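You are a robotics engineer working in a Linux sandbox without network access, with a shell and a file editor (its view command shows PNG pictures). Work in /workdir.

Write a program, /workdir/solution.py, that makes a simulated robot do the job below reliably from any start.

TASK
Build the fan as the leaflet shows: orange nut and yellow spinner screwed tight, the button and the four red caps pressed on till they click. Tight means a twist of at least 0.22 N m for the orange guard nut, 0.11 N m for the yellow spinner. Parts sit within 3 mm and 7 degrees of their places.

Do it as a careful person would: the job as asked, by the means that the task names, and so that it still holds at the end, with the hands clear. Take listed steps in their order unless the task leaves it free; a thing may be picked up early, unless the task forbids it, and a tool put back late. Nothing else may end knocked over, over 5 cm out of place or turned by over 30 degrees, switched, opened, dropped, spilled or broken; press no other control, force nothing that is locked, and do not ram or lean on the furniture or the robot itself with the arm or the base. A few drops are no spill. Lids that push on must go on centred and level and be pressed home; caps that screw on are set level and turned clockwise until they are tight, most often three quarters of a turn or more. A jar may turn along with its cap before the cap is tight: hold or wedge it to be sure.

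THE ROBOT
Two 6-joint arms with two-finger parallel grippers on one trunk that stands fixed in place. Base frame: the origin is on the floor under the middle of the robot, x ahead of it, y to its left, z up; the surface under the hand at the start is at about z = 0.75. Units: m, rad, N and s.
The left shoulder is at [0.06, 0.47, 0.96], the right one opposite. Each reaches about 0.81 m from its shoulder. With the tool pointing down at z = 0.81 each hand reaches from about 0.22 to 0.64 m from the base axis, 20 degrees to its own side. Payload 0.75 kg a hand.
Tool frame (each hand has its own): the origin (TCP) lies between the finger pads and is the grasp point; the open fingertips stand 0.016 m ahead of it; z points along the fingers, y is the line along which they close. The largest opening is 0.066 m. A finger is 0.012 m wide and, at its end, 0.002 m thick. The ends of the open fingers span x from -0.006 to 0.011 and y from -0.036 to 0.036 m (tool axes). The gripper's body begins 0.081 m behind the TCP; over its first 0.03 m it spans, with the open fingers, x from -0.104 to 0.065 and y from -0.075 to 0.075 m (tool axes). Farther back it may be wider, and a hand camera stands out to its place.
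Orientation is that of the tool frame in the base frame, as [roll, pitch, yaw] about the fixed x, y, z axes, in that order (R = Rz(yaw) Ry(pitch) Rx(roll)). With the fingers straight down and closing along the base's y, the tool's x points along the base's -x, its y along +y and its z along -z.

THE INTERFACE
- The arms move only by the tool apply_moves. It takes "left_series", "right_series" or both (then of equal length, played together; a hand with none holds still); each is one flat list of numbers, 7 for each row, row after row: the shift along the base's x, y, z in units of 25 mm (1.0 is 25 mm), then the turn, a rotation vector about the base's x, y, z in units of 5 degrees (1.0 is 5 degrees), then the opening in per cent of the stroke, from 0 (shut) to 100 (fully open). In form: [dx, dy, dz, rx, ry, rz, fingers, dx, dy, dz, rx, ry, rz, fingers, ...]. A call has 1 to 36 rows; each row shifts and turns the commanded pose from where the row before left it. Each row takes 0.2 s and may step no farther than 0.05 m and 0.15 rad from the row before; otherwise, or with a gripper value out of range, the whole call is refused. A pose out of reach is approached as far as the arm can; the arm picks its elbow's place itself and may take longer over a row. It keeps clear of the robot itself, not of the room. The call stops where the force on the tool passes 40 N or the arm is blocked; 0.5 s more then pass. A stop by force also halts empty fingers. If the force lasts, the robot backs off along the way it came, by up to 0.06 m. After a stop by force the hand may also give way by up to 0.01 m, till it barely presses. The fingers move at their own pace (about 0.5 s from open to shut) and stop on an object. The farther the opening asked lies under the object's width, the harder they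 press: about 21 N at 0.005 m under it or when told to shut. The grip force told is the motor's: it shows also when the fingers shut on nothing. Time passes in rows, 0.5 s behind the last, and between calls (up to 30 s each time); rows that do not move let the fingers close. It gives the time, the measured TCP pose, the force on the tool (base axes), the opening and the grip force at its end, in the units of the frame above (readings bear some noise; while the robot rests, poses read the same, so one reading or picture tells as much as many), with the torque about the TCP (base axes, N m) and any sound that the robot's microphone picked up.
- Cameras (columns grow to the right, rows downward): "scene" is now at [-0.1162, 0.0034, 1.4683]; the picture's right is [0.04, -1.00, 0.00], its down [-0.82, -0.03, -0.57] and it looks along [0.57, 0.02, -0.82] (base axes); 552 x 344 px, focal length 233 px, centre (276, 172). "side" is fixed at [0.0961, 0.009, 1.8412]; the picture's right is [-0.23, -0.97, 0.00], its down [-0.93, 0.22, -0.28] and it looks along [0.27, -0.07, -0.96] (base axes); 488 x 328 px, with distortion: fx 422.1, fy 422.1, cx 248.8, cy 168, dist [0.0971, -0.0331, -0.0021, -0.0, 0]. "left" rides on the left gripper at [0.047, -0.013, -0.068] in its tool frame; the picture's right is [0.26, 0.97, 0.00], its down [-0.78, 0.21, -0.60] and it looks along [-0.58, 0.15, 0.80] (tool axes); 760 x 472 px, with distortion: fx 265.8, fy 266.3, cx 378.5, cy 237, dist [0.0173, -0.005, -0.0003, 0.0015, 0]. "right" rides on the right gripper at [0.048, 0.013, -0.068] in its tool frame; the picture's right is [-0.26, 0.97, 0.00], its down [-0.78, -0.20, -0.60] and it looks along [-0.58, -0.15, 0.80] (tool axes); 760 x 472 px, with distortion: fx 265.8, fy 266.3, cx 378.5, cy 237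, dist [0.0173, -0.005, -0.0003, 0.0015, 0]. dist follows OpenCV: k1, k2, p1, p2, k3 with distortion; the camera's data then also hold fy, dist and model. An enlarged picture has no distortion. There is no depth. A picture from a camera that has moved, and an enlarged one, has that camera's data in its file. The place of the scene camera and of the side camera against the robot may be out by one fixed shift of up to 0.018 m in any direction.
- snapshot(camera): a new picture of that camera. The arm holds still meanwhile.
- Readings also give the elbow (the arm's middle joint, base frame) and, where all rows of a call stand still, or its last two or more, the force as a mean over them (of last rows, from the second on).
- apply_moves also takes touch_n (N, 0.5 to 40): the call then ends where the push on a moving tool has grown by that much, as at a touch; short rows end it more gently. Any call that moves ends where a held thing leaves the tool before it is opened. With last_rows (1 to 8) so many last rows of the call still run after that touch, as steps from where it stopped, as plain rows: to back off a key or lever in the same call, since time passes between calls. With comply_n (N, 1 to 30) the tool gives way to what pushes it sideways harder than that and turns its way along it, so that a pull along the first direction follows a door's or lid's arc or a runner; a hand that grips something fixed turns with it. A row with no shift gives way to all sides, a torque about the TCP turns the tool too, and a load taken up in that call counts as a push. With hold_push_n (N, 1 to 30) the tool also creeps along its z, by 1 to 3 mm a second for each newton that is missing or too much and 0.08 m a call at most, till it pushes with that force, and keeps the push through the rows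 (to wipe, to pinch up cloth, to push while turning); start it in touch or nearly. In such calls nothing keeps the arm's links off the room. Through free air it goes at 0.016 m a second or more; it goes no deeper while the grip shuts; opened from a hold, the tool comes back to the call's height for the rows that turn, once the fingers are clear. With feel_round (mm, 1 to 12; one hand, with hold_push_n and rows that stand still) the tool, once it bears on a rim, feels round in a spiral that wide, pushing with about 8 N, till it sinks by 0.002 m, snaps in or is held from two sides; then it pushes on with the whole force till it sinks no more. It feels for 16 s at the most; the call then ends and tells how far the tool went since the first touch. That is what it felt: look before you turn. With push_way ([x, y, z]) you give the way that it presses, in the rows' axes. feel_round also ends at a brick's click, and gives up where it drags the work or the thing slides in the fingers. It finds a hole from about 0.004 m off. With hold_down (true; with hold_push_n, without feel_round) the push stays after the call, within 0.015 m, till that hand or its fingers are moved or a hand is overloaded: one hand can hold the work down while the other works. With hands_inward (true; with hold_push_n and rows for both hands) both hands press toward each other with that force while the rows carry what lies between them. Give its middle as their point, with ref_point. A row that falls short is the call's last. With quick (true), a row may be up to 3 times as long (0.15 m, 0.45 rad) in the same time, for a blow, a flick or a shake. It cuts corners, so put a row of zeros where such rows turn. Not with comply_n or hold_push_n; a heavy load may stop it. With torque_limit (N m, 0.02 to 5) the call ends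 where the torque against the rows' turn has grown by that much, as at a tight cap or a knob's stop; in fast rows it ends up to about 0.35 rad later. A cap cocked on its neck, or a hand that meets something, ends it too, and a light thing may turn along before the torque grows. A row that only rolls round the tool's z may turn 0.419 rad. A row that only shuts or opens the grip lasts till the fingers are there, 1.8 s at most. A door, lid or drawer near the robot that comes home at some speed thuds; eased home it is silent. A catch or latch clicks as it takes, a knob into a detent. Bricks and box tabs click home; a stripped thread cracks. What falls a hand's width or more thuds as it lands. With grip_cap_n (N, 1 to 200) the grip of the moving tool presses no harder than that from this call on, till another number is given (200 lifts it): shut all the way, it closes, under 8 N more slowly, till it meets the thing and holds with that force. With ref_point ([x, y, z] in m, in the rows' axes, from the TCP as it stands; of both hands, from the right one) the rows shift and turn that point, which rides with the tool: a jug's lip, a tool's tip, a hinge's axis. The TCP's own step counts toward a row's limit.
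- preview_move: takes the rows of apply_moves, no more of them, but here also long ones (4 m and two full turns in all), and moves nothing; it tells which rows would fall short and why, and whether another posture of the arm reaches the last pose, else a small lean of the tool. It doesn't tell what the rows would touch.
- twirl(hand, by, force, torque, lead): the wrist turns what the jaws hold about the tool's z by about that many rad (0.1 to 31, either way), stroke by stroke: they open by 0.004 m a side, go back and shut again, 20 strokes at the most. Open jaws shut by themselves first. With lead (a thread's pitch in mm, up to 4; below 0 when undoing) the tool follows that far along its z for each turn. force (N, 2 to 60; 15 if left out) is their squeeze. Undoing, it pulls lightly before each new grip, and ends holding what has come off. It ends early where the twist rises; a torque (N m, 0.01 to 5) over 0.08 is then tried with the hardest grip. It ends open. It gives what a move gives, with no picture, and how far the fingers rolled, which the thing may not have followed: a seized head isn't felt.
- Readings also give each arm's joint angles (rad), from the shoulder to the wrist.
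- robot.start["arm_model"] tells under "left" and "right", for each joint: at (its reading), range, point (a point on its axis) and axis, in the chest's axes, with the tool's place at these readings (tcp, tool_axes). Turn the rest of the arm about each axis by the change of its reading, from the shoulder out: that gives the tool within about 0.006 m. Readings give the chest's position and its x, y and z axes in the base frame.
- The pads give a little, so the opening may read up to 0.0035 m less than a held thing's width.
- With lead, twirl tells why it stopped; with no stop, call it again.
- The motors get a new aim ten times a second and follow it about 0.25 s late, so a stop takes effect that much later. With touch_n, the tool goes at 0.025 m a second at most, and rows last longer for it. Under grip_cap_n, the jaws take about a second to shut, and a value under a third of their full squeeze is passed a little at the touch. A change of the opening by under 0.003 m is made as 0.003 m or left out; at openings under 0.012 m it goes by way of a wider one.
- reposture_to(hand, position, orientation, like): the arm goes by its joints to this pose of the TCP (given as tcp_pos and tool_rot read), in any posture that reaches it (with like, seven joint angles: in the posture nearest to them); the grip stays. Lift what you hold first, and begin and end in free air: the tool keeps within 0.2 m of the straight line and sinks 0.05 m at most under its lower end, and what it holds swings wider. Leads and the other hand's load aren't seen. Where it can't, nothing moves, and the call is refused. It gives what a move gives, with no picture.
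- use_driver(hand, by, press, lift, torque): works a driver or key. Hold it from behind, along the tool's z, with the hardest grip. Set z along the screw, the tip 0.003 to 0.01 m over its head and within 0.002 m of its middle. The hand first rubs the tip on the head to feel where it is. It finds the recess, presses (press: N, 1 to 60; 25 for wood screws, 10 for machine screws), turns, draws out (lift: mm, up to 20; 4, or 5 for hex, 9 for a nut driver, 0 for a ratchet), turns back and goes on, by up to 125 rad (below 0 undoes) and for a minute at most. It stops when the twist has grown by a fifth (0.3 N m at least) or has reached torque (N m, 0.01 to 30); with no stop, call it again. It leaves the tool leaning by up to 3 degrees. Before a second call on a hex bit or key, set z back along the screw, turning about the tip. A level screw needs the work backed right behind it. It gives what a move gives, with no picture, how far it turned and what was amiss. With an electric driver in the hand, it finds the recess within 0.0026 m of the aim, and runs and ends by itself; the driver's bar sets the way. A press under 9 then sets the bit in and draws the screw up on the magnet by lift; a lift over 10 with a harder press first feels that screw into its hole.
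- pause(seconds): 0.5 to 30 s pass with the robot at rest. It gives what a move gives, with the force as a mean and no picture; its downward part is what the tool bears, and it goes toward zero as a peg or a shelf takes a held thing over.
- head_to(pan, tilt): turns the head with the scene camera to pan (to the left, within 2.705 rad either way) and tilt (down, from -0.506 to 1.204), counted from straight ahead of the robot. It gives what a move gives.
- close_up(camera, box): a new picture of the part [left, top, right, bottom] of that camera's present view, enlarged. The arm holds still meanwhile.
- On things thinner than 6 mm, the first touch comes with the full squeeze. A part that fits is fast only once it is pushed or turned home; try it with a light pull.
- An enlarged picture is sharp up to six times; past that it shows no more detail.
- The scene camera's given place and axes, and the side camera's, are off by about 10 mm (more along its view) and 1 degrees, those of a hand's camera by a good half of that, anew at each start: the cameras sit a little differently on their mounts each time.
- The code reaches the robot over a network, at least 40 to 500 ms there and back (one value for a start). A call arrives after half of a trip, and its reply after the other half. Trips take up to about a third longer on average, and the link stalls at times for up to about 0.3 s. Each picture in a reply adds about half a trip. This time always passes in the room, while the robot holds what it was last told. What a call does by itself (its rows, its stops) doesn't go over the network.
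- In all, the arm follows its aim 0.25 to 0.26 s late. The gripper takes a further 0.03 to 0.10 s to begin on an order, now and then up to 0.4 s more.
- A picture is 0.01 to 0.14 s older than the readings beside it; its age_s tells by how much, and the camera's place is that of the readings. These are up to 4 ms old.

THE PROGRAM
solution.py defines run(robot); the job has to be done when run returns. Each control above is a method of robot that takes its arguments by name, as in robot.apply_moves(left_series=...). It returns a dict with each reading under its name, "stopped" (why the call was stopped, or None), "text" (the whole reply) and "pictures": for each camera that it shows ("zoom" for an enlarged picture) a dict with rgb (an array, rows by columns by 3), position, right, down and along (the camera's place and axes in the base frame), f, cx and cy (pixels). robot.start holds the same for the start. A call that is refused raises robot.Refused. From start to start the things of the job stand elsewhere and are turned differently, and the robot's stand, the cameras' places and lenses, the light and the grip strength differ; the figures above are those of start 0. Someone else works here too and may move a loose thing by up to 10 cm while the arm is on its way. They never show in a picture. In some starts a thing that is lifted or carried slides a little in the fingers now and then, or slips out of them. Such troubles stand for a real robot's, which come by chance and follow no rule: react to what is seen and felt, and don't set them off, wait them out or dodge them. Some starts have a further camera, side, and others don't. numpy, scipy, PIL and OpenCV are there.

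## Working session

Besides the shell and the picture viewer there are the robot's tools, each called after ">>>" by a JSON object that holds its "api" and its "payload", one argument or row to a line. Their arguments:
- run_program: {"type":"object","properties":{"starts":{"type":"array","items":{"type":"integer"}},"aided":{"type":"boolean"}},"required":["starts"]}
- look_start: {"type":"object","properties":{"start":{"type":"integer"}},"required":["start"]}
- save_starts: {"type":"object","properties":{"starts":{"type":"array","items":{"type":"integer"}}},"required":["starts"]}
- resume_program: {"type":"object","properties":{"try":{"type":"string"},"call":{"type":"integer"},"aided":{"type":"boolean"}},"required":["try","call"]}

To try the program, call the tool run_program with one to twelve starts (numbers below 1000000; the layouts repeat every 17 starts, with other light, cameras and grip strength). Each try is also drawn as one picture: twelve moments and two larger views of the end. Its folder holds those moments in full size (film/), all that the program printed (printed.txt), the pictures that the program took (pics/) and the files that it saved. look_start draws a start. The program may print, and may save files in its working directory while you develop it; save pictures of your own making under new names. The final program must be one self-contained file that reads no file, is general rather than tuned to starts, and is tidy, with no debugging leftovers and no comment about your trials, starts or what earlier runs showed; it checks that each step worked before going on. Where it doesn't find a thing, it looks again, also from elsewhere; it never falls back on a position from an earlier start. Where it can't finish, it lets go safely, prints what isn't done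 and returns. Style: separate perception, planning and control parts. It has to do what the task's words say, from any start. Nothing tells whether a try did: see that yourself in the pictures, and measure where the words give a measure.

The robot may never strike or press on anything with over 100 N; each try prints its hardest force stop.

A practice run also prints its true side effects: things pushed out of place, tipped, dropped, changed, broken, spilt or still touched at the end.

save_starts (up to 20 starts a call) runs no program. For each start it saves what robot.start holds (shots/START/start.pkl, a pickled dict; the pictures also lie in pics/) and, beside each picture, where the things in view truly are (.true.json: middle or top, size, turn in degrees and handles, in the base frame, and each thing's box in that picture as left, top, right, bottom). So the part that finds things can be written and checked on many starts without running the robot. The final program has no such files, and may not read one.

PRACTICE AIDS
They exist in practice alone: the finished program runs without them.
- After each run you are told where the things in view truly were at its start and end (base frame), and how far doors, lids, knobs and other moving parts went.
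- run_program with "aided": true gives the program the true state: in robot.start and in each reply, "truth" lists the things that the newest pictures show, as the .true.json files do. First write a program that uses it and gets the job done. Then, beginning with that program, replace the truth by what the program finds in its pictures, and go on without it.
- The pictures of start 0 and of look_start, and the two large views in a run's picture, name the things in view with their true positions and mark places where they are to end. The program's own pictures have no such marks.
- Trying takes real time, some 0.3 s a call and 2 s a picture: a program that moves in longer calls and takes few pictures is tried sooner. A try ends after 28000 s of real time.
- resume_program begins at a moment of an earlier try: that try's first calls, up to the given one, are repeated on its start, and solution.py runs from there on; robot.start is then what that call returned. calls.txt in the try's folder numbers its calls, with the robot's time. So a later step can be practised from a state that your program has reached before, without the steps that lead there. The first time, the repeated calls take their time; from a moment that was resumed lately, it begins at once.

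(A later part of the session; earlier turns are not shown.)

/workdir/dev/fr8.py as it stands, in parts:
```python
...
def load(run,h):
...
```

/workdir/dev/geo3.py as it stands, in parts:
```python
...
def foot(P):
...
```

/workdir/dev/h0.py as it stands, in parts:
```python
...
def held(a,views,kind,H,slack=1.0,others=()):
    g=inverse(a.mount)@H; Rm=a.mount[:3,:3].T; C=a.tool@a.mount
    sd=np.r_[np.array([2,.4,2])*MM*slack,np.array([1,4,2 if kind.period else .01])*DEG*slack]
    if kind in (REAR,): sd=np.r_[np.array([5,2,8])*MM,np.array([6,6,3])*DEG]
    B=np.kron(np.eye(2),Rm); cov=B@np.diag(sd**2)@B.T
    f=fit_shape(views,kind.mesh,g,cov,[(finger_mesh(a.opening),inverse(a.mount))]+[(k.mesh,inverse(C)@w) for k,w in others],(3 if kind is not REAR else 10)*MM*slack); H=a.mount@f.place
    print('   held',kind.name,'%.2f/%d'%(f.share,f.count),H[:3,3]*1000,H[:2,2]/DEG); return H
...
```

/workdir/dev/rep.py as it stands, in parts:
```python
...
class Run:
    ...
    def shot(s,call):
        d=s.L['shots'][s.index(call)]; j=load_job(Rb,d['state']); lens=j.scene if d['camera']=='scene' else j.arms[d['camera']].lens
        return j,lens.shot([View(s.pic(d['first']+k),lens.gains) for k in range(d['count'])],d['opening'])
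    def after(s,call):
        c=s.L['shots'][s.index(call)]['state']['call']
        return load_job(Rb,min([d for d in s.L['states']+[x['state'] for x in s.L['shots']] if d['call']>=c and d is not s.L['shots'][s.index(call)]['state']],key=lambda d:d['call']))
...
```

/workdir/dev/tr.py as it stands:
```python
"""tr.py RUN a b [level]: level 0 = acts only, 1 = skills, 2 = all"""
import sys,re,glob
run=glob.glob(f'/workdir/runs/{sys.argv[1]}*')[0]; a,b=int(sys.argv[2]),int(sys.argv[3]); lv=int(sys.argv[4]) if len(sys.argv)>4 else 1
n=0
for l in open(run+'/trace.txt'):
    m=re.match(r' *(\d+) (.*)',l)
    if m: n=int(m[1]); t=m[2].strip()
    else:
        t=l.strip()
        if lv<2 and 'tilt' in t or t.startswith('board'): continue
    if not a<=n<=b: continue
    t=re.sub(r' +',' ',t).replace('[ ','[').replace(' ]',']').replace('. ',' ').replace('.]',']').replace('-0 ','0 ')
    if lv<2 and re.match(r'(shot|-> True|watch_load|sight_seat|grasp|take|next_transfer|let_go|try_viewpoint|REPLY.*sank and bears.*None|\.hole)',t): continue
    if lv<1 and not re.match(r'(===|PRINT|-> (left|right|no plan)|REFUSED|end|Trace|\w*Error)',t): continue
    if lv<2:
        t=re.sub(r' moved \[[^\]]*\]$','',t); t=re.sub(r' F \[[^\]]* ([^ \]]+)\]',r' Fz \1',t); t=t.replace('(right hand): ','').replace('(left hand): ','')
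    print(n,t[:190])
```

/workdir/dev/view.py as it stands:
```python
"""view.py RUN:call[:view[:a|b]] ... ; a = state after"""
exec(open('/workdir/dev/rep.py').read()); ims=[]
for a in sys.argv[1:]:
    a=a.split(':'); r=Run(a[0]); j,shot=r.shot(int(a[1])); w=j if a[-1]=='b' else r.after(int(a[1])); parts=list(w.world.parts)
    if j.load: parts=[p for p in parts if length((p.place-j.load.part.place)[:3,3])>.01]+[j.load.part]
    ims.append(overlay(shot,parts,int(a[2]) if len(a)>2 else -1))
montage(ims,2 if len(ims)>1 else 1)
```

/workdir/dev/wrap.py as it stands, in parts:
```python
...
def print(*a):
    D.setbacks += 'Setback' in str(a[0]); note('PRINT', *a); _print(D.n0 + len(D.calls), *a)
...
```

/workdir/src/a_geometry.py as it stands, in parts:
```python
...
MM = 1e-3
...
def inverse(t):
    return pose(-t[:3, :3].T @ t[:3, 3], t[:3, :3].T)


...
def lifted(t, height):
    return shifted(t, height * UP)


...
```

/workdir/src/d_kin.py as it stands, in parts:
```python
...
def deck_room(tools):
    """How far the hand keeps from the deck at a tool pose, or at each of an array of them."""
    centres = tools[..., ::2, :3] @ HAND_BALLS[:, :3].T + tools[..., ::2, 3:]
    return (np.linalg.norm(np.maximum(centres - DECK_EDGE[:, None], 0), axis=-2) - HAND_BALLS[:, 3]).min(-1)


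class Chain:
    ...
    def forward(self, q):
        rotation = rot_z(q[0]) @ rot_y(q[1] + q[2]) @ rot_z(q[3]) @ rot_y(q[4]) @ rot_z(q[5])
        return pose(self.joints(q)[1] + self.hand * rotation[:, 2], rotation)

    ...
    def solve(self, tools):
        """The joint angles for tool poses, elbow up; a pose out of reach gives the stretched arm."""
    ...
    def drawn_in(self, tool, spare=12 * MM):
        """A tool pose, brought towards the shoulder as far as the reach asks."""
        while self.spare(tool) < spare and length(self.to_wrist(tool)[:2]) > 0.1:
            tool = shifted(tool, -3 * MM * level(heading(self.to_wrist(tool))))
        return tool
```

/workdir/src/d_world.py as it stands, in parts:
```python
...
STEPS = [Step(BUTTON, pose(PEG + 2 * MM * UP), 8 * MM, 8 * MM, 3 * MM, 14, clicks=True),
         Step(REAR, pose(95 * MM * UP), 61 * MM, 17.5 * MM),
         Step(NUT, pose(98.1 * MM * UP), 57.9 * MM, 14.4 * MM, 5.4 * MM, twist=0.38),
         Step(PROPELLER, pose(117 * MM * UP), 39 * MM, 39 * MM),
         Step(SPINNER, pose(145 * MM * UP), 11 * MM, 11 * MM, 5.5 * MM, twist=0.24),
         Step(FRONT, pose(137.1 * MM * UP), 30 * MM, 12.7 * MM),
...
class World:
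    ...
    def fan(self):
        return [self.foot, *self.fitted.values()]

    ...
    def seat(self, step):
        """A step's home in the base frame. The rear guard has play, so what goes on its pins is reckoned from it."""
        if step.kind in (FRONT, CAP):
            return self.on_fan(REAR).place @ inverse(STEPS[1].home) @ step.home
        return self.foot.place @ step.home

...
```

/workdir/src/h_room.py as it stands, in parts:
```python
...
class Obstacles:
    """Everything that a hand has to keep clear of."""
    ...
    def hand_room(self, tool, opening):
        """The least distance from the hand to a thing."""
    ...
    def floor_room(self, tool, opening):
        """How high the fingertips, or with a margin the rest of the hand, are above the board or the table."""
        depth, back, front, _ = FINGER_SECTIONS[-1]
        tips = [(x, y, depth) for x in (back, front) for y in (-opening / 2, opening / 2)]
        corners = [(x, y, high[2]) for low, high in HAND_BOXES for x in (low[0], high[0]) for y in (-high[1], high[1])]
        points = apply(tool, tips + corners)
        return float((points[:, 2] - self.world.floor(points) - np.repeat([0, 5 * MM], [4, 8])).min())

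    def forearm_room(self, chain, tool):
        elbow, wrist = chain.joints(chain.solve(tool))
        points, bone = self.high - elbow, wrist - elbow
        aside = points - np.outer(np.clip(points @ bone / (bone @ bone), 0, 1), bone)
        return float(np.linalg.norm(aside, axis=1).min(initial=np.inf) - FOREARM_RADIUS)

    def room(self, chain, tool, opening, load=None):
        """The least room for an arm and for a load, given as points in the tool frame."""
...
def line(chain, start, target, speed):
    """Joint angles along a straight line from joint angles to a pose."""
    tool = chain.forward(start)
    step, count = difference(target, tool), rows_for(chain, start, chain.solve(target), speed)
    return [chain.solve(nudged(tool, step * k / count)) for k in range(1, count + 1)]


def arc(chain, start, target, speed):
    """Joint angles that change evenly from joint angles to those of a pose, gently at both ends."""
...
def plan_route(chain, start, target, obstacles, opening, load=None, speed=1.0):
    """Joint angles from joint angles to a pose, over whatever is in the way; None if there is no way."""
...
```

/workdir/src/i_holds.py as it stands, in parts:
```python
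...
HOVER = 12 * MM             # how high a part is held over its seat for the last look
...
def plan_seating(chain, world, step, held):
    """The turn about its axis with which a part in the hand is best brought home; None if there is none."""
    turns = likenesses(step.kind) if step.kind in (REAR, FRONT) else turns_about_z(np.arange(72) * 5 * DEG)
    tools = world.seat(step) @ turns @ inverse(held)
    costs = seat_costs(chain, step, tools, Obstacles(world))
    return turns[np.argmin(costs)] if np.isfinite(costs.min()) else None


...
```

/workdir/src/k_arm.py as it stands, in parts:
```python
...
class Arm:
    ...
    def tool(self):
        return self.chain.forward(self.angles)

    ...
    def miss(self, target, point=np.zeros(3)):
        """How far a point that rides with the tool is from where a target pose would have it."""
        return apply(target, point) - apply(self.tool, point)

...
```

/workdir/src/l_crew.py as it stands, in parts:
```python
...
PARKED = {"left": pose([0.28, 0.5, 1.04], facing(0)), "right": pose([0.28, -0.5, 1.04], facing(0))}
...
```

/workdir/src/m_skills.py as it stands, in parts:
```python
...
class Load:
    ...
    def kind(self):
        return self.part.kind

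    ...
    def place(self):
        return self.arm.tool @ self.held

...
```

```bash
cd /workdir && python dev/tr.py 054_start0 58 112 2 | grep -i 'cap\|hole\|inspect\|act' | cut -c1-170 | head -30; echo; python dev/tr.py 054_start2 58 580 0 | grep -v === | cut -c1-170; python dev/tr.py 054_start2 500 520 2 | cut -c1-170 | head -30; echo;  python dev/tr.py 054_start5 58 310 0 | grep -v === | cut -c1-170; python dev/tr.py 054_start5 285 294 2 | cut -c1-170 | head
```

```text
58 === act 0 cpu 8 wall 70
63 .s 0.90/67 cap [287.1 -146.7 758.3] tilt 88.6 yaw 161.5 err [3.2 2.1 0.5] tilt 90
63 .s 1.00/67 cap [395 -229.6 757.2] tilt 0.2 yaw -0.0 err [5 4.4 0.2] tilt 0
63 .s 1.00/65 cap [319.8 -286.9 757.2] tilt 0.2 yaw 0.0 err [5.8 3.1 0.2] tilt 0
63 .s 0.98/41 cap [318.2 -367.9 757.1] tilt 0.1 yaw -0.0 err [7.2 3.1 0.1] tilt 0
63 cap [287.1 -146.7 758.3] tilt 88.6 yaw 161.5 err [3.2 2.1 0.5] tilt 90
63 cap [395 -229.6 757.2] tilt 0.2 yaw -0.0 err [5 4.4 0.2] tilt 0
63 cap [319.8 -286.9 757.2] tilt 0.2 yaw 0.0 err [5.8 3.1 0.2] tilt 0
63 cap [318.2 -367.9 757.1] tilt 0.1 yaw -0.0 err [7.2 3.1 0.1] tilt 0
66 .s 0.78/128 cap [281.2 -142.3 750.7] tilt 24.5 yaw -6.4 err [7.2 2.1 0.9] tilt 90
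66  0.78/126 cap [288.3 -145.5 756.6] tilt 88.1 yaw 99.6 err [4.3 3 -1.1] tilt 90 moved [1.2 1.2 -1.6 7.9 -0.1 1.4]
66 .hole 0.19
66 === act 1 cpu 11 wall 81
69 .hole 0.04
102 === act 2 cpu 58 wall 189
104 === act 3 cpu 58 wall 191
104 -> right cap [281.2 -142.3 750.7] tilt 24.5 yaw -161.4 err [7.2 2.1 0.9] tilt 90 tilt -22 cost 1.6 to [469.2 -219.6 757]
104 take right cap [281.2 -142.3 750.7] tilt 24.5 yaw -161.4 err [7.2 2.1 0.9] tilt 90 tilt -22 cost 1.6 to [469.2 -219.6 757]
104 grasp right cap [281.2 -142.3 750.7] tilt 24.5 yaw -161.4 err [7.2 2.1 0.9] tilt 90 tilt -22 cost 1.6 to [469.2 -219.6 757]
108 .s 0.95/215 cap [288.8 -146.3 757.2] tilt 89.6 yaw 116.6 err [4.9 2.2 -0.8] tilt 90
108 === act 4 cpu 59 wall 196
111 .s 0.80/135 cap [281.4 -142 750.8] tilt 24.6 yaw -6.7 err [7.2 2.3 1] tilt 90
111  0.80/132 cap [288.9 -145.4 757.1] tilt 88.6 yaw 99.0 err [4.9 3 -0.6] tilt 90 moved [0 0.9 0 4.4 0.8 0.5]
111 .hole 0.18
111 === act 5 cpu 60 wall 200

66 -> left button [325.7 -120.6 755.3] tilt 24.3 yaw -35.0 err [-5.6 0.5 1.1] tilt 24 tilt 22 cost 1.5 step 0 (61s)
100 -> right cap [417.1 -144.6 757.2] tilt 0.1 yaw -0.0 err [-4.9 -0.7 0.2] tilt 0 tilt 0 cost 1.2 to [370 -195 757] (4s)
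130 -> left cap [363.1 50.8 757.2] tilt 0.1 yaw 0.0 err [-4.9 -0.2 0.2] tilt 0 tilt 0 cost 0.3 to [550 305 757]
160 -> left spinner [446.2 -19.5 757.3] tilt 0.0 yaw 0.0 err [-4.8 -0.5 -0.2] tilt 0 tilt 15 cost 1.6 to [610 265 757] (4s)
189 -> left nut [549.4 -15.5 757.1] tilt 0.1 yaw 0.0 err [-4.6 -0.5 0.2] tilt 0 tilt -33 cost 4.4 to [390 525 757]
222 -> left foot [530.4 159.7 758.5] tilt 0.3 yaw -179.9 err [-4.5 -1.6 1.6] tilt 0 tilt 22 cost 0.7 to [403 -61.4 757]
263 -> left rear guard [545.7 460.4 756.4] tilt 0.1 yaw 90.0 err [-4.3 0.4 -1.2] tilt 0 tilt 15 cost 0.4 step 1
302 -> left nut [388.4 523.5 755.3] tilt 0.1 yaw -60.1 err [-4.6 0.5 -1.6] tilt 0 tilt -22 cost 1.0 step 2
497 -> left propeller [415.6 315.3 757] tilt 0.1 yaw -2.0 err [-4.4 0.4 0] tilt 0 tilt 22 cost 1.0 step 3
511 PRINT Setback: the left arm stopped: stopped in row 34 the held thing left the tool; the commanded pose is now the measured one.
546 PRINT Setback: the propeller is nowhere to be seen.
580 PRINT Setback: the propeller is nowhere to be seen.
580 end cpu 103 wall 695
500 shot 62 left 1
500  0.96/324 propeller [415.7 314.8 757.2] tilt 0.2 yaw -2.0 err [-4.3 -0.2 0.2] tilt 0 moved [0.1 -0.6 0.2 -0.2 0.1 -0]
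506 creep left 0.6 miss [0.1 -0.2 -0.8] turn [-0.3 0.1 -0] F [1 -0.6 3.9]
507 shut 30.0 moved [0.1 -0.1 -0.3]
507 -> True
509 watch_load
510 shot 63 left 1
510  0.88/254 propeller [415.1 314.6 802.2] tilt 0.6 yaw -1.6 err [-4.8 -0.3 -0.8] tilt 0 moved [0 -0.1 -0.3 0 0 0.2]
510 -> held [13.5 0 35.8] [-21.8 -0.1 -53] o 30.0
510 -> True
510 bring_home propeller
511 REPLY 34 (left hand): the held thing left the tool; None
511 PRINT Setback: the left arm stopped: stopped in row 34 (left hand): the held thing left the tool; the commanded pose is now the measured one.
511 recover
511 === act 14 cpu 97 wall 626
511 survey
517 shot 64 scene 4
517  0.41/252 front guard [568.9 -184.1 757] tilt 0.4 yaw 72.4 err [-4.2 -0.9 -0] tilt 0 moved [0.9 -0.4 0.1 -0.3 -0.3 0.2]
517  0.98/41 cap [348.7 -255.4 750.4] tilt 0.1 yaw 0.0 err [-5.3 -0.4 0.4] tilt 0 moved [0 0.1 0 -0.1 0 0]
517  1.00/41 cap [423.2 -237.7 757.4] tilt 0.1 yaw 0.0 err [-4.8 -0.7 0.4] tilt 0 moved [0.1 0.1 0.1 0 0 0]
517  1.00/42 cap [367.6 -197.9 758.2] tilt 0.2 yaw 0.2 err [-5.4 0 1.2] tilt 0 moved [0 -0.6 0.2 0 0.1 -0]
517  1.00/69 cap [548.4 305.3 757.8] tilt 0.7 yaw 45.3 err [-5.6 -0.8 0.8] tilt 0 moved [-0.3 -0.5 -0.5 0.4 0 -0]
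517  1.00/81 spinner [609.6 265.2 757.2] tilt 0.1 yaw 30.9 err [-5.4 -0.8 -0.3] tilt 0 moved [-0.2 -0.3 -0.2 0.3 0 -0]
517  0.64/619 rear guard [403.8 -59.8 852] tilt 0.9 yaw 156.7 err [-4.6 -0.6 0.4] tilt 1 moved [-0.3 0.2 0 -0.4 -0.8 -0]
517  0.11/78 front guard [702.4 -86.9 757] tilt 2.8 yaw 16.7 err [130.3 95 -0] tilt 0 moved [-0.1 -1.9 0 2.1 1.9 -0.3]
517  0.12/63 front guard [575.1 -246.4 757.5] tilt 2.3 yaw 34.4 err [2.9 -62.6 0.5] tilt 0 moved [2.6 1.1 0.5 -1.7 1.6 0.5]
517  0.08/45 front guard [530.1 -259.7 757.4] tilt 2.7 yaw 76.1 err [-43.3 -78 0.4] tilt 0 moved [0.1 0.3 0.4 2.6 -0.7 -0.3]
517  0.07/38 front guard [651.8 -201.4 756.9] tilt 1.0 yaw 29.3 err [79.1 -18.8 -0.1] tilt 0 moved [-0.7 -1.4 -0.1 0.9 0.6 -0.5]
517 try_viewpoint right [383.1 -228.8 1000]
518 -> True

66 -> right button [414.6 -88.9 756.9] tilt 0.2 yaw -8.9 err [2.6 -2.9 -0.6] tilt 0 tilt 22 cost 0.7 step 0 (35s)
120 -> right spinner [574.9 -120.5 757.4] tilt 0.0 yaw -0.0 err [2.9 -5.5 -0.1] tilt 0 tilt 15 cost 1.4 to [430 -260 757]
150 -> right front guard [601.4 -246.1 757.2] tilt 0.1 yaw -0.7 err [1.4 -6.1 0.2] tilt 0 tilt 8 cost 1.1 to [610 -400 757]
173 -> right nut [673.2 -114.5 757.1] tilt 0.4 yaw 0.0 err [3.3 -6.5 0.1] tilt 0 tilt 38 cost 4.1 to [590 -240 757]
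203 -> left foot [565.1 41.7 757.9] tilt 0.3 yaw -179.0 err [4.9 -5.2 1] tilt 0 tilt 38 cost 2.7 to [463 -106 757]
241 -> left rear guard [608 355.3 757] tilt 0.0 yaw -0.6 err [8 -4.8 -0.6] tilt 0 tilt 33 cost 2.3 step 1
277 -> right nut [589.2 -235.5 756.3] tilt 0.2 yaw -72.5 err [2.2 -5.5 -0.6] tilt 0 tilt 8 cost 0.0 step 2
293 PRINT Setback: the right hand finds no free way.
300 PRINT Setback: the right hand finds no free way.
307 -> right nut [591.4 -232.9 756.9] tilt 0.0 yaw -0.0 err [1.4 -5.9 -0] tilt 0 tilt 8 cost 0.1 step 2
307 PRINT Setback: the right hand finds no free way.
307 end cpu 64 wall 380
288 creep left 0.5 miss [-1.3 -1.2 -0.8] turn [-0.1 0.1 0] F [-6.8 -3.6 3.2]
289 shut 46.9 moved [0 -0.7 -1.4]
289 -> True
291 watch_load
293 shot 53 right 2
293  0.69/439 nut [586.7 -234.5 802] tilt 1.3 yaw -71.8 err [0.6 -5.5 1] tilt 1 moved [0 0.2 0.6 0.2 -1.5 0.9]
293  0.69/439 nut [586.7 -234.5 802] tilt 1.2 yaw -76.6 err [0.5 -5.5 1.1] tilt 1 moved [0 0.2 0.7 0.1 -1.4 -3.9]
293 -> held [6 0.2 19.8] [-6.3 0.6 -56.9] o 46.9
293 -> True
293 bring_home nut
```

```bash
cd /workdir && python - <<'E'
import pickle,numpy as np
np.set_printoptions(precision=2,suppress=True,linewidth=200)
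for run,c,side in (('053_start0',115,'right'),('054_start2',511,'left')):
    L=pickle.load(open(f'/workdir/runs/{run}/log.pkl','rb'))
    for i in range(c-6,c):
        n,k,r=L['calls'][i]; s=np.array(k.get(side+'_series',[])).reshape(-1,7)
        print(i+1,n,len(s),r.get('time_s'),r.get(side+'_tcp_pos'),r.get(side+'_opening'),r.get(side+'_finger_force'),r.get('heard'))
    print(s[:,:6].T); print([l for l in r['text'].split('\n') if not l.startswith(('left','right','chest','head'))])
E
python dev/view.py 054_start0:66:1 054_start0:111:1 054_start2:517:3 054_start2:519:0
```

```text
110 apply_moves 2 242.8 [0.2943, -0.1722, 0.7789] 0.0262 21.2 None
111 apply_moves 3 244.1 [0.2925, -0.1742, 0.7929] 0.0262 21.1 None
112 apply_moves 3 245.4 [0.2967, -0.1732, 0.824] 0.0262 21.2 None
113 snapshot 0 None None None None None
114 close_up 0 None None None None None
115 apply_moves 15 248.9 [0.3688, -0.1752, 0.821] 0.0 13.1 None
[[ 0.19  0.49  0.5   0.5   0.5   0.5   0.5   0.5   0.5   0.5   0.49  0.49  0.48  0.47  0.23]
 [-0.08  0.03  0.   -0.02 -0.04 -0.06 -0.08 -0.1  -0.13 -0.15 -0.17 -0.19 -0.21 -0.23 -0.12]
 [-0.35 -0.   -0.01 -0.01 -0.01 -0.02 -0.02 -0.02 -0.03 -0.03 -0.03 -0.03 -0.04 -0.04 -0.02]
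 [-0.19  0.01  0.01  0.01  0.01  0.01  0.01  0.01  0.    0.    0.    0.    0.    0.    0.  ]
 [ 0.15 -0.01 -0.01 -0.01 -0.01 -0.01 -0.01 -0.02 -0.02 -0.02 -0.02 -0.02 -0.02 -0.02 -0.01]
 [-0.48 -0.87 -0.87 -0.87 -0.87 -0.87 -0.87 -0.87 -0.87 -0.87 -0.87 -0.87 -0.87 -0.87 -0.43]]
['time_s: 248.9', 'stopped in row 7 (right hand): the held thing left the tool; the commanded pose is now the measured one']
506 apply_moves 1 728.0 [0.4163, 0.3122, 0.7938] 0.0464 0.1 None
507 apply_moves 2 729.1 [0.4164, 0.3121, 0.7935] 0.03 30.4 None
508 apply_moves 2 730.2 [0.4149, 0.3133, 0.8079] 0.03 30.4 None
509 apply_moves 3 731.4 [0.4162, 0.3116, 0.8387] 0.03 30.0 None
510 snapshot 0 None None None None None
511 apply_moves 36 739.5 [0.4299, -0.013, 0.9737] 0.0 18.6 None
[[-0.02 -0.02 -0.02 -0.02 -0.02 -0.02  0.    0.07  0.2   0.18  0.17  0.15  0.14  0.12  0.11  0.09  0.08  0.06  0.04  0.03  0.01 -0.   -0.02 -0.03 -0.05 -0.07 -0.08 -0.1  -0.11 -0.13 -0.14 -0.16
  -0.17 -0.19 -0.2  -0.22]
 [ 0.01  0.01  0.01  0.01  0.01  0.01  0.   -0.25 -0.5  -0.51 -0.51 -0.51 -0.52 -0.52 -0.52 -0.52 -0.52 -0.52 -0.52 -0.52 -0.52 -0.52 -0.51 -0.51 -0.51 -0.5  -0.5  -0.49 -0.49 -0.48 -0.48 -0.47
  -0.46 -0.45 -0.44 -0.43]
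 [ 0.5   0.5   0.5   0.5   0.5   0.5   0.   -0.3   0.09  0.09  0.09  0.09  0.09  0.09  0.1   0.1   0.1   0.1   0.1   0.1   0.1   0.11  0.11  0.11  0.11  0.11  0.11  0.11  0.12  0.12  0.12  0.12
   0.12  0.12  0.12  0.12]
 [-0.   -0.   -0.   -0.   -0.   -0.    0.    0.08 -0.13 -0.12 -0.12 -0.11 -0.11 -0.1  -0.1  -0.09 -0.09 -0.09 -0.08 -0.08 -0.08 -0.07 -0.07 -0.07 -0.07 -0.07 -0.07 -0.07 -0.07 -0.07 -0.07 -0.07
  -0.07 -0.08 -0.08 -0.08]
 [ 0.    0.    0.    0.    0.    0.    0.    0.28  0.13  0.12  0.11  0.1   0.08  0.07  0.06  0.05  0.03  0.02  0.   -0.01 -0.02 -0.04 -0.05 -0.07 -0.08 -0.1  -0.11 -0.13 -0.15 -0.16 -0.18 -0.19
  -0.21 -0.22 -0.24 -0.25]
 [-0.01 -0.01 -0.01 -0.01 -0.01 -0.01  0.   -0.43 -0.83 -0.83 -0.84 -0.84 -0.85 -0.85 -0.86 -0.86 -0.87 -0.87 -0.88 -0.88 -0.88 -0.89 -0.89 -0.89 -0.89 -0.89 -0.9  -0.9  -0.9  -0.9  -0.9  -0.9
  -0.89 -0.89 -0.89 -0.89]]
['time_s: 739.5', 'stopped in row 34 (left hand): the held thing left the tool; the commanded pose is now the measured one']
```

View /workdir/tmp/m.png

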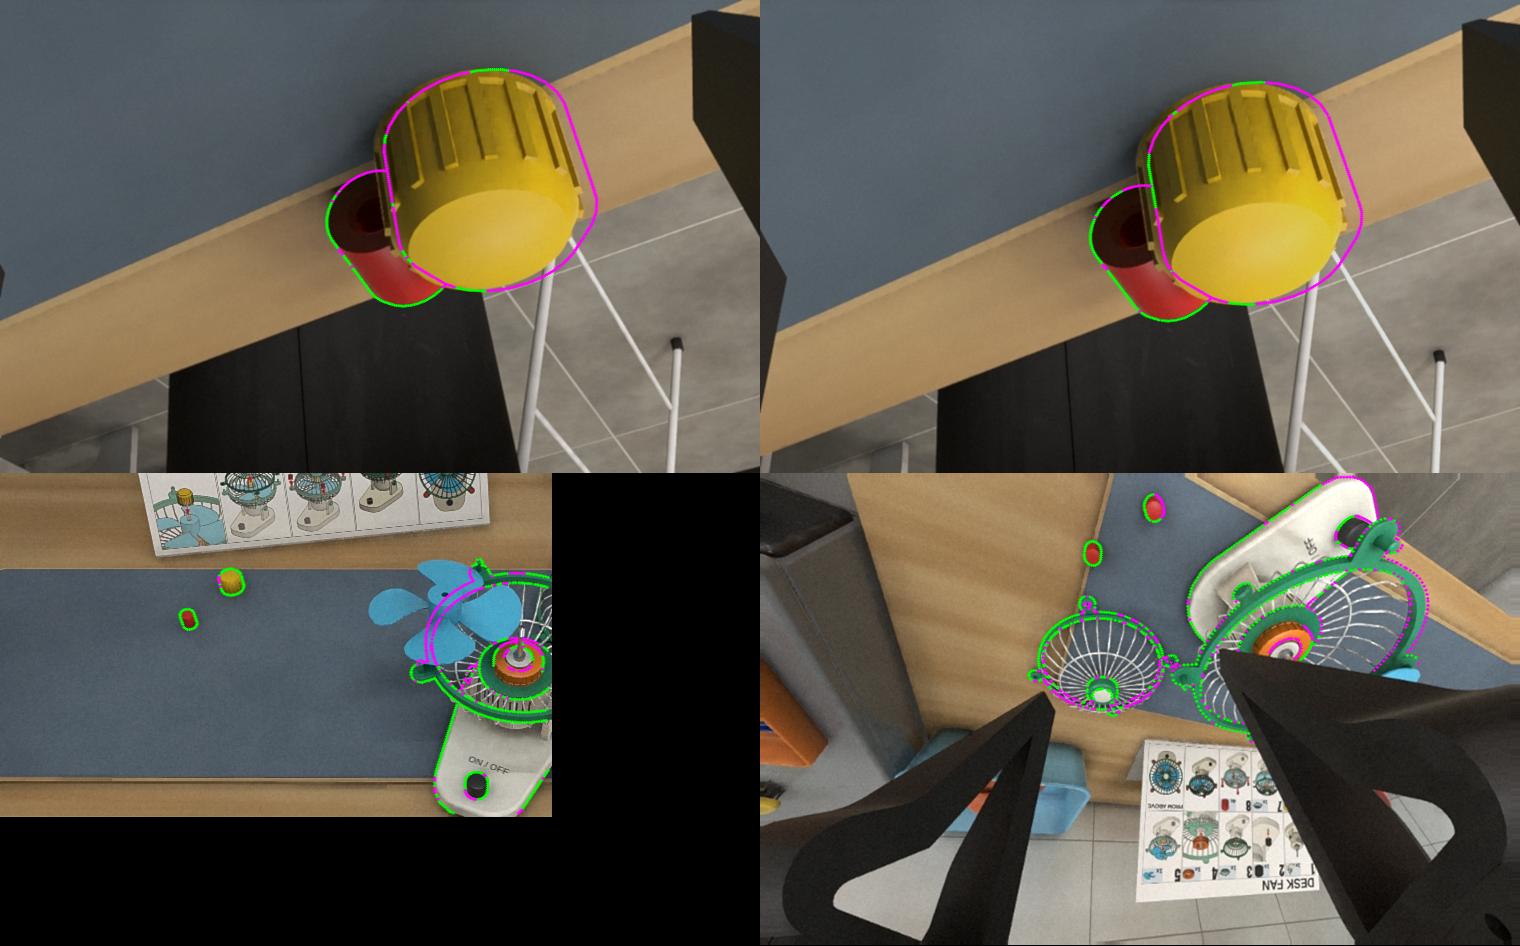

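```bash
cd /workdir && python dev/tr.py 054_start5 293 308 2 | cut -c1-150 | head -24; cat > tmp/a.py <<'E'
exec(open('/workdir/dev/rep.py').read())
r=Run('054_start5'); j=r.after(293); W=j.world; l=j.load; arm=l.arm; st=STEPS[2]
turn=plan_seating(arm.chain,W,st,l.held); T=arm.chain.drawn_in(lifted(W.seat(st)@turn,st.over+HOVER+22*MM)@inverse(l.held)); ob=Obstacles(W)
print(T,arm.tool,arm.chain.solve(T),arm.angles)
for e in (arm.tool,T): print(ob.hand_room(e,.047),ob.floor_room(e,.047),ob.forearm_room(arm.chain,e),deck_room(e),ob.room(arm.chain,e,.047,l.cloud))
print([(p.kind.name,p.place[:3,3]) for p in W.parts])
for h in (.9,1.0,1.1):
    f=arm.chain.drawn_in(lifted(arm.tool,h-arm.tool[2,3])); print(h,[(round(ob.hand_room(arm.chain.forward(q),.047)*1e3),round(ob.room(arm.chain,arm.chain.forward(q),.047,l.cloud)*1e3)) for q in line(arm.chain,arm.angles,f,.5)])
E
python tmp/a.py
```

```text
293 shot 53 right 2
293  0.69/439 nut [586.7 -234.5 802] tilt 1.3 yaw -71.8 err [0.6 -5.5 1] tilt 1 moved [0 0.2 0.6 0.2 -1.5 0.9]
293  0.69/439 nut [586.7 -234.5 802] tilt 1.2 yaw -76.6 err [0.5 -5.5 1.1] tilt 1 moved [0 0.2 0.7 0.1 -1.4 -3.9]
293 -> held [6 0.2 19.8] [-6.3 0.6 -56.9] o 46.9
293 -> True
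293 bring_home nut
293 PRINT Setback: the right hand finds no free way.
293 recover
296 === act 11 cpu 63 wall 370
296 put_back
296 set_down [588 -235.2 758.1] [-0.6 3.8 20.3]
296 let_go right 0.0660
298 REPLY None thud
300 PRINT Setback: the right hand finds no free way.
300 recover
300 === act 12 cpu 63 wall 373
300 survey
305 shot 54 scene 4
305  0.95/662 propeller [476.5 211.5 757.2] tilt 0.1 yaw -2.5 err [6.4 -3.5 0.2] tilt 0 moved [0 0.3 0.1 0 0 0]
305  0.98/42 cap [396.8 -302.7 757.2] tilt 0.1 yaw -0.0 err [0.8 -3.7 0.2] tilt 0 moved [0.3 0.3 0 0 0 -0]
305  1.00/42 cap [439.7 -310.1 757.4] tilt 0.2 yaw -0.0 err [0.7 -4.1 0.4] tilt 0 moved [0.3 0.3 0.1 0.1 0 -0]
305  1.00/41 cap [487.3 -265.5 757.4] tilt 0.0 yaw -0.0 err [1.3 -4.5 0.4] tilt 0 moved [0.3 0.3 0.1 -0.1 0 -0]
305  1.00/60 cap [475.9 -208.3 757.3] tilt 0.5 yaw -0.0 err [1.8 -4.3 0.3] tilt 0 moved [0.3 0.3 0.1 0.5 -0.1 -0]
305  0.98/61 spinner [428.7 -259.9 757.7] tilt 0.2 yaw 73.3 err [0.7 -4 0.2] tilt 0 moved [0 0.6 -0.1 0.2 0.1 -0.2]
[[-0.637 -0.767  0.08   0.465]
 [-0.761  0.642  0.099 -0.102]
 [-0.127  0.002 -0.992  0.966]
 [ 0.     0.     0.     1.   ]] [[-0.835 -0.538  0.113  0.591]
 [-0.532  0.843  0.077 -0.232]
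 [-0.137  0.004 -0.991  0.868]
 [ 0.     0.     0.     1.   ]] [ 0.731  0.616  0.977  0.02   1.423 -0.145] [ 0.412  0.82   0.936  0.027  1.251 -0.162]
0.025 0.09386804972244223 0.14415159372228875 0.36315138991600315 0.025
0.025 0.19176577032401598 0.20827943933255405 0.2789106979605669 0.025
[('foot', array([ 0.464, -0.104,  0.756])), ('button', array([ 0.37 , -0.14 ,  0.775])), ('rear guard', array([ 0.462, -0.104,  0.851])), ('propeller', array([0.476, 0.211, 0.757])), ('cap', array([ 0.396, -0.303,  0.757])), ('cap', array([ 0.439, -0.31 ,  0.757])), ('cap', array([ 0.487, -0.266,  0.757])), ('cap', array([ 0.476, -0.209,  0.757])), ('spinner', array([ 0.429, -0.261,  0.758])), ('front guard', array([ 0.61 , -0.4  ,  0.755]))]
0.9 [(25, 25), (25, 25), (25, 25)]
1.0 [(25, 25), (25, 25), (25, 25), (25, 25), (25, 25), (25, 25), (25, 25), (25, 25), (25, 25), (25, 25), (25, 25)]
1.1 [(25, 25), (25, 25), (25, 25), (25, 25), (25, 25), (25, 25), (25, 25), (25, 25), (25, 25), (25, 25), (25, 25), (25, 25), (25, 25), (25, 25), (25, 25), (25, 25), (25, 25)]
```

```bash
cd /workdir && cat > tmp/a.py <<'E'
exec(open('/workdir/dev/rep.py').read())
r=Run('054_start5'); j,s=r.shot(293); W=j.world; l=j.load; arm=l.arm; st=STEPS[2]
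turn=plan_seating(arm.chain,W,st,l.held); T=arm.chain.drawn_in(lifted(W.seat(st)@turn,st.over+HOVER+22*MM)@inverse(l.held)); ob=Obstacles(W)
print(plan_route(arm.chain,arm.angles,T,ob,.047,l.cloud,.7) is None)
o=j.arms['left']; print(o.tool[:3,3], o.miss(PARKED['left']))
print(r.L['calls'][290][1].keys(), [c[0] for c in r.L['calls'][286:296]])
print(l.held, np.linalg.det(l.held[:3,:3]), np.linalg.det(W.foot.place[:3,:3]),np.linalg.det(W.fan[-1].place[:3,:3]))
E
python tmp/a.py; grep -n "^ 29[36] " runs/054_start5/trace.txt | cut -c1-200 | tail -8; cat src/a_geometry.py | sed -n 1,128p
```

```text
True
[0.277 0.503 1.037] [ 0.003 -0.003  0.003]
dict_keys(['right_series']) ['apply_moves', 'apply_moves', 'apply_moves', 'apply_moves', 'apply_moves', 'snapshot', 'close_up', 'apply_moves', 'apply_moves', 'apply_moves']
[[ 0.258 -0.957 -0.133  0.006]
 [-0.966 -0.26  -0.002  0.   ]
 [-0.033  0.129 -0.991  0.02 ]
 [ 0.     0.     0.     1.   ]] 1.000000000000004 1.0000000010246484 1.0000000003415523
377: 293  -> True  
378: 293 bring_home nut
379: 293 PRINT Setback: the right hand finds no free way.
380: 293 recover
381: 296 === act 11 cpu 63 wall 370
382: 296 put_back
383: 296   set_down [ 588.  -235.2  758.1] [-0.6  3.8 20.3]
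384: 296   let_go right 0.0660
"""Builds the desk fan as its leaflet shows.

The file has four parts: geometry and part shapes, perception, planning and control.
Lengths are in metres and angles in radians; a pose is a 4 x 4 matrix.
"""
import functools
import itertools
from dataclasses import dataclass, field, replace

import cv2
import numpy as np
from scipy.spatial import cKDTree
from scipy.spatial.transform import Rotation

# ======================================================================================
# Geometry
# ======================================================================================

MM = 1e-3
DEG = np.pi / 180
UP = np.array([0.0, 0.0, 1.0])


def unit(v):
    v = np.asarray(v, float)
    return v / np.maximum(np.linalg.norm(v, axis=-1, keepdims=True), 1e-12)


def length(v):
    return float(np.linalg.norm(v))


def wrap(angle, period=2 * np.pi):
    return (angle + period / 2) % period - period / 2


def shortfall(value, ample):
    """By what share a value falls short of an ample one."""
    return np.maximum(0, 1 - value / ample)


def heading(v):
    return float(np.arctan2(v[1], v[0]))


def level(angle):
    """The horizontal unit vector with this heading."""
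    return np.array([np.cos(angle), np.sin(angle), 0.0])


def rot(vector):
    return cv2.Rodrigues(np.asarray(vector, float))[0]


def rotvec(matrix):
    return Rotation.from_matrix(matrix[:3, :3]).as_rotvec()


def rot_y(angle):
    return rot([0, angle, 0])


def rot_z(angle):
    return rot(UP * angle)


def rot_between(a, b):
    """The smallest rotation that takes the direction a to the direction b."""
    axis = np.cross(a, b)
    if length(axis) < 1e-9:
        axis = np.cross(a, [0.6, 0.8, 0])
    return rot(unit(axis) * angle_between(a, b))


def angle_between(a, b):
    return float(np.arctan2(length(np.cross(a, b)), np.dot(a, b)))


def pose(position=(0, 0, 0), rotation=None):
    t = np.eye(4)
    t[:3, 3] = position
    if rotation is not None:
        t[:3, :3] = rotation
    return t


def inverse(t):
    return pose(-t[:3, :3].T @ t[:3, 3], t[:3, :3].T)


def apply(t, points):
    return np.asarray(points) @ t[:3, :3].T + t[:3, 3]


def nudged(t, step):
    """The pose shifted by step[:3] and turned about its own origin by step[3:], in the outer frame."""
    return pose(t[:3, 3] + step[:3], rot(step[3:]) @ t[:3, :3])


def shifted(t, shift):
    return pose(shift) @ t


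def lifted(t, height):
    return shifted(t, height * UP)


def backed(t, distance):
    """The pose drawn back along its own z."""
    return t @ pose(-distance * UP)


def turns_about_z(angles):
    return np.array([pose(rotation=rot_z(angle)) for angle in angles])


def difference(a, b):
    """The step that nudges the pose b to the pose a."""
    return np.r_[a[:3, 3] - b[:3, 3], rotvec(a[:3, :3] @ b[:3, :3].T)]


def tilt_of(t):
    return angle_between(t[:3, 2], UP)


def righted(t):
    """The pose with its z turned straight up."""
    return pose(t[:3, 3], rot_between(t[:3, 2], UP) @ t[:3, :3])
```

```bash
cd /workdir && cat >> tmp/a.py <<'E'
ch=arm.chain; start=arm.angles; ends=[ch.forward(start),T]; print(ends[0][:3,3],[ob.room(ch,e,.047,l.cloud) for e in ends])
for h in (0.973,1.05,1.15):
    f,la=(ch.drawn_in(lifted(e,h-e[2,3])) for e in ends); path=[start]+line(ch,start,f,.5); n=len(path); path+=arc(ch,path[-1],la,.7); path+=line(ch,path[-1],T,.5)
    print(h,n,f[:3,3],[round(ob.room(ch,ch.forward(q),.047,l.cloud)*1e3) for q in path])
print([round(ob.hand_room(ch.forward(q),.047)*1e3) for q in path][:20])
E
python tmp/a.py | tail -5
```

```text
[ 0.59  -0.233  0.822] [0.012298922388358296, 0.025]
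0.973 15 [ 0.59  -0.233  0.973] [12, 14, 15, 19, 23, 25, 25, 25, 25, 25, 25, 25, 25, 25, 25, 25, 25, 25, 25, 25, 25, 25, 25, 25, 25, 25, 25]
1.05 17 [ 0.557 -0.247  1.05 ] [12, 14, 16, 23, 25, 25, 25, 25, 25, 25, 25, 25, 25, 25, 25, 25, 25, 25, 25, 25, 25, 25, 25, 25, 25, 25, 25, 25, 25, 25, 25, 25, 25, 25, 25, 25, 25, 25, 25, 25]
1.15 25 [ 0.491 -0.276  1.15 ] [12, 14, 16, 23, 25, 25, 25, 25, 25, 25, 25, 25, 25, 25, 25, 25, 25, 25, 25, 25, 25, 25, 25, 25, 25, 25, 25, 25, 25, 25, 25, 25, 25, 25, 25, 25, 25, 25, 25, 25, 25, 25, 25, 25, 25, 25, 25, 25]
[12, 14, 16, 23, 25, 25, 25, 25, 25, 25, 25, 25, 25, 25, 25, 25, 25, 25, 25, 25]
```

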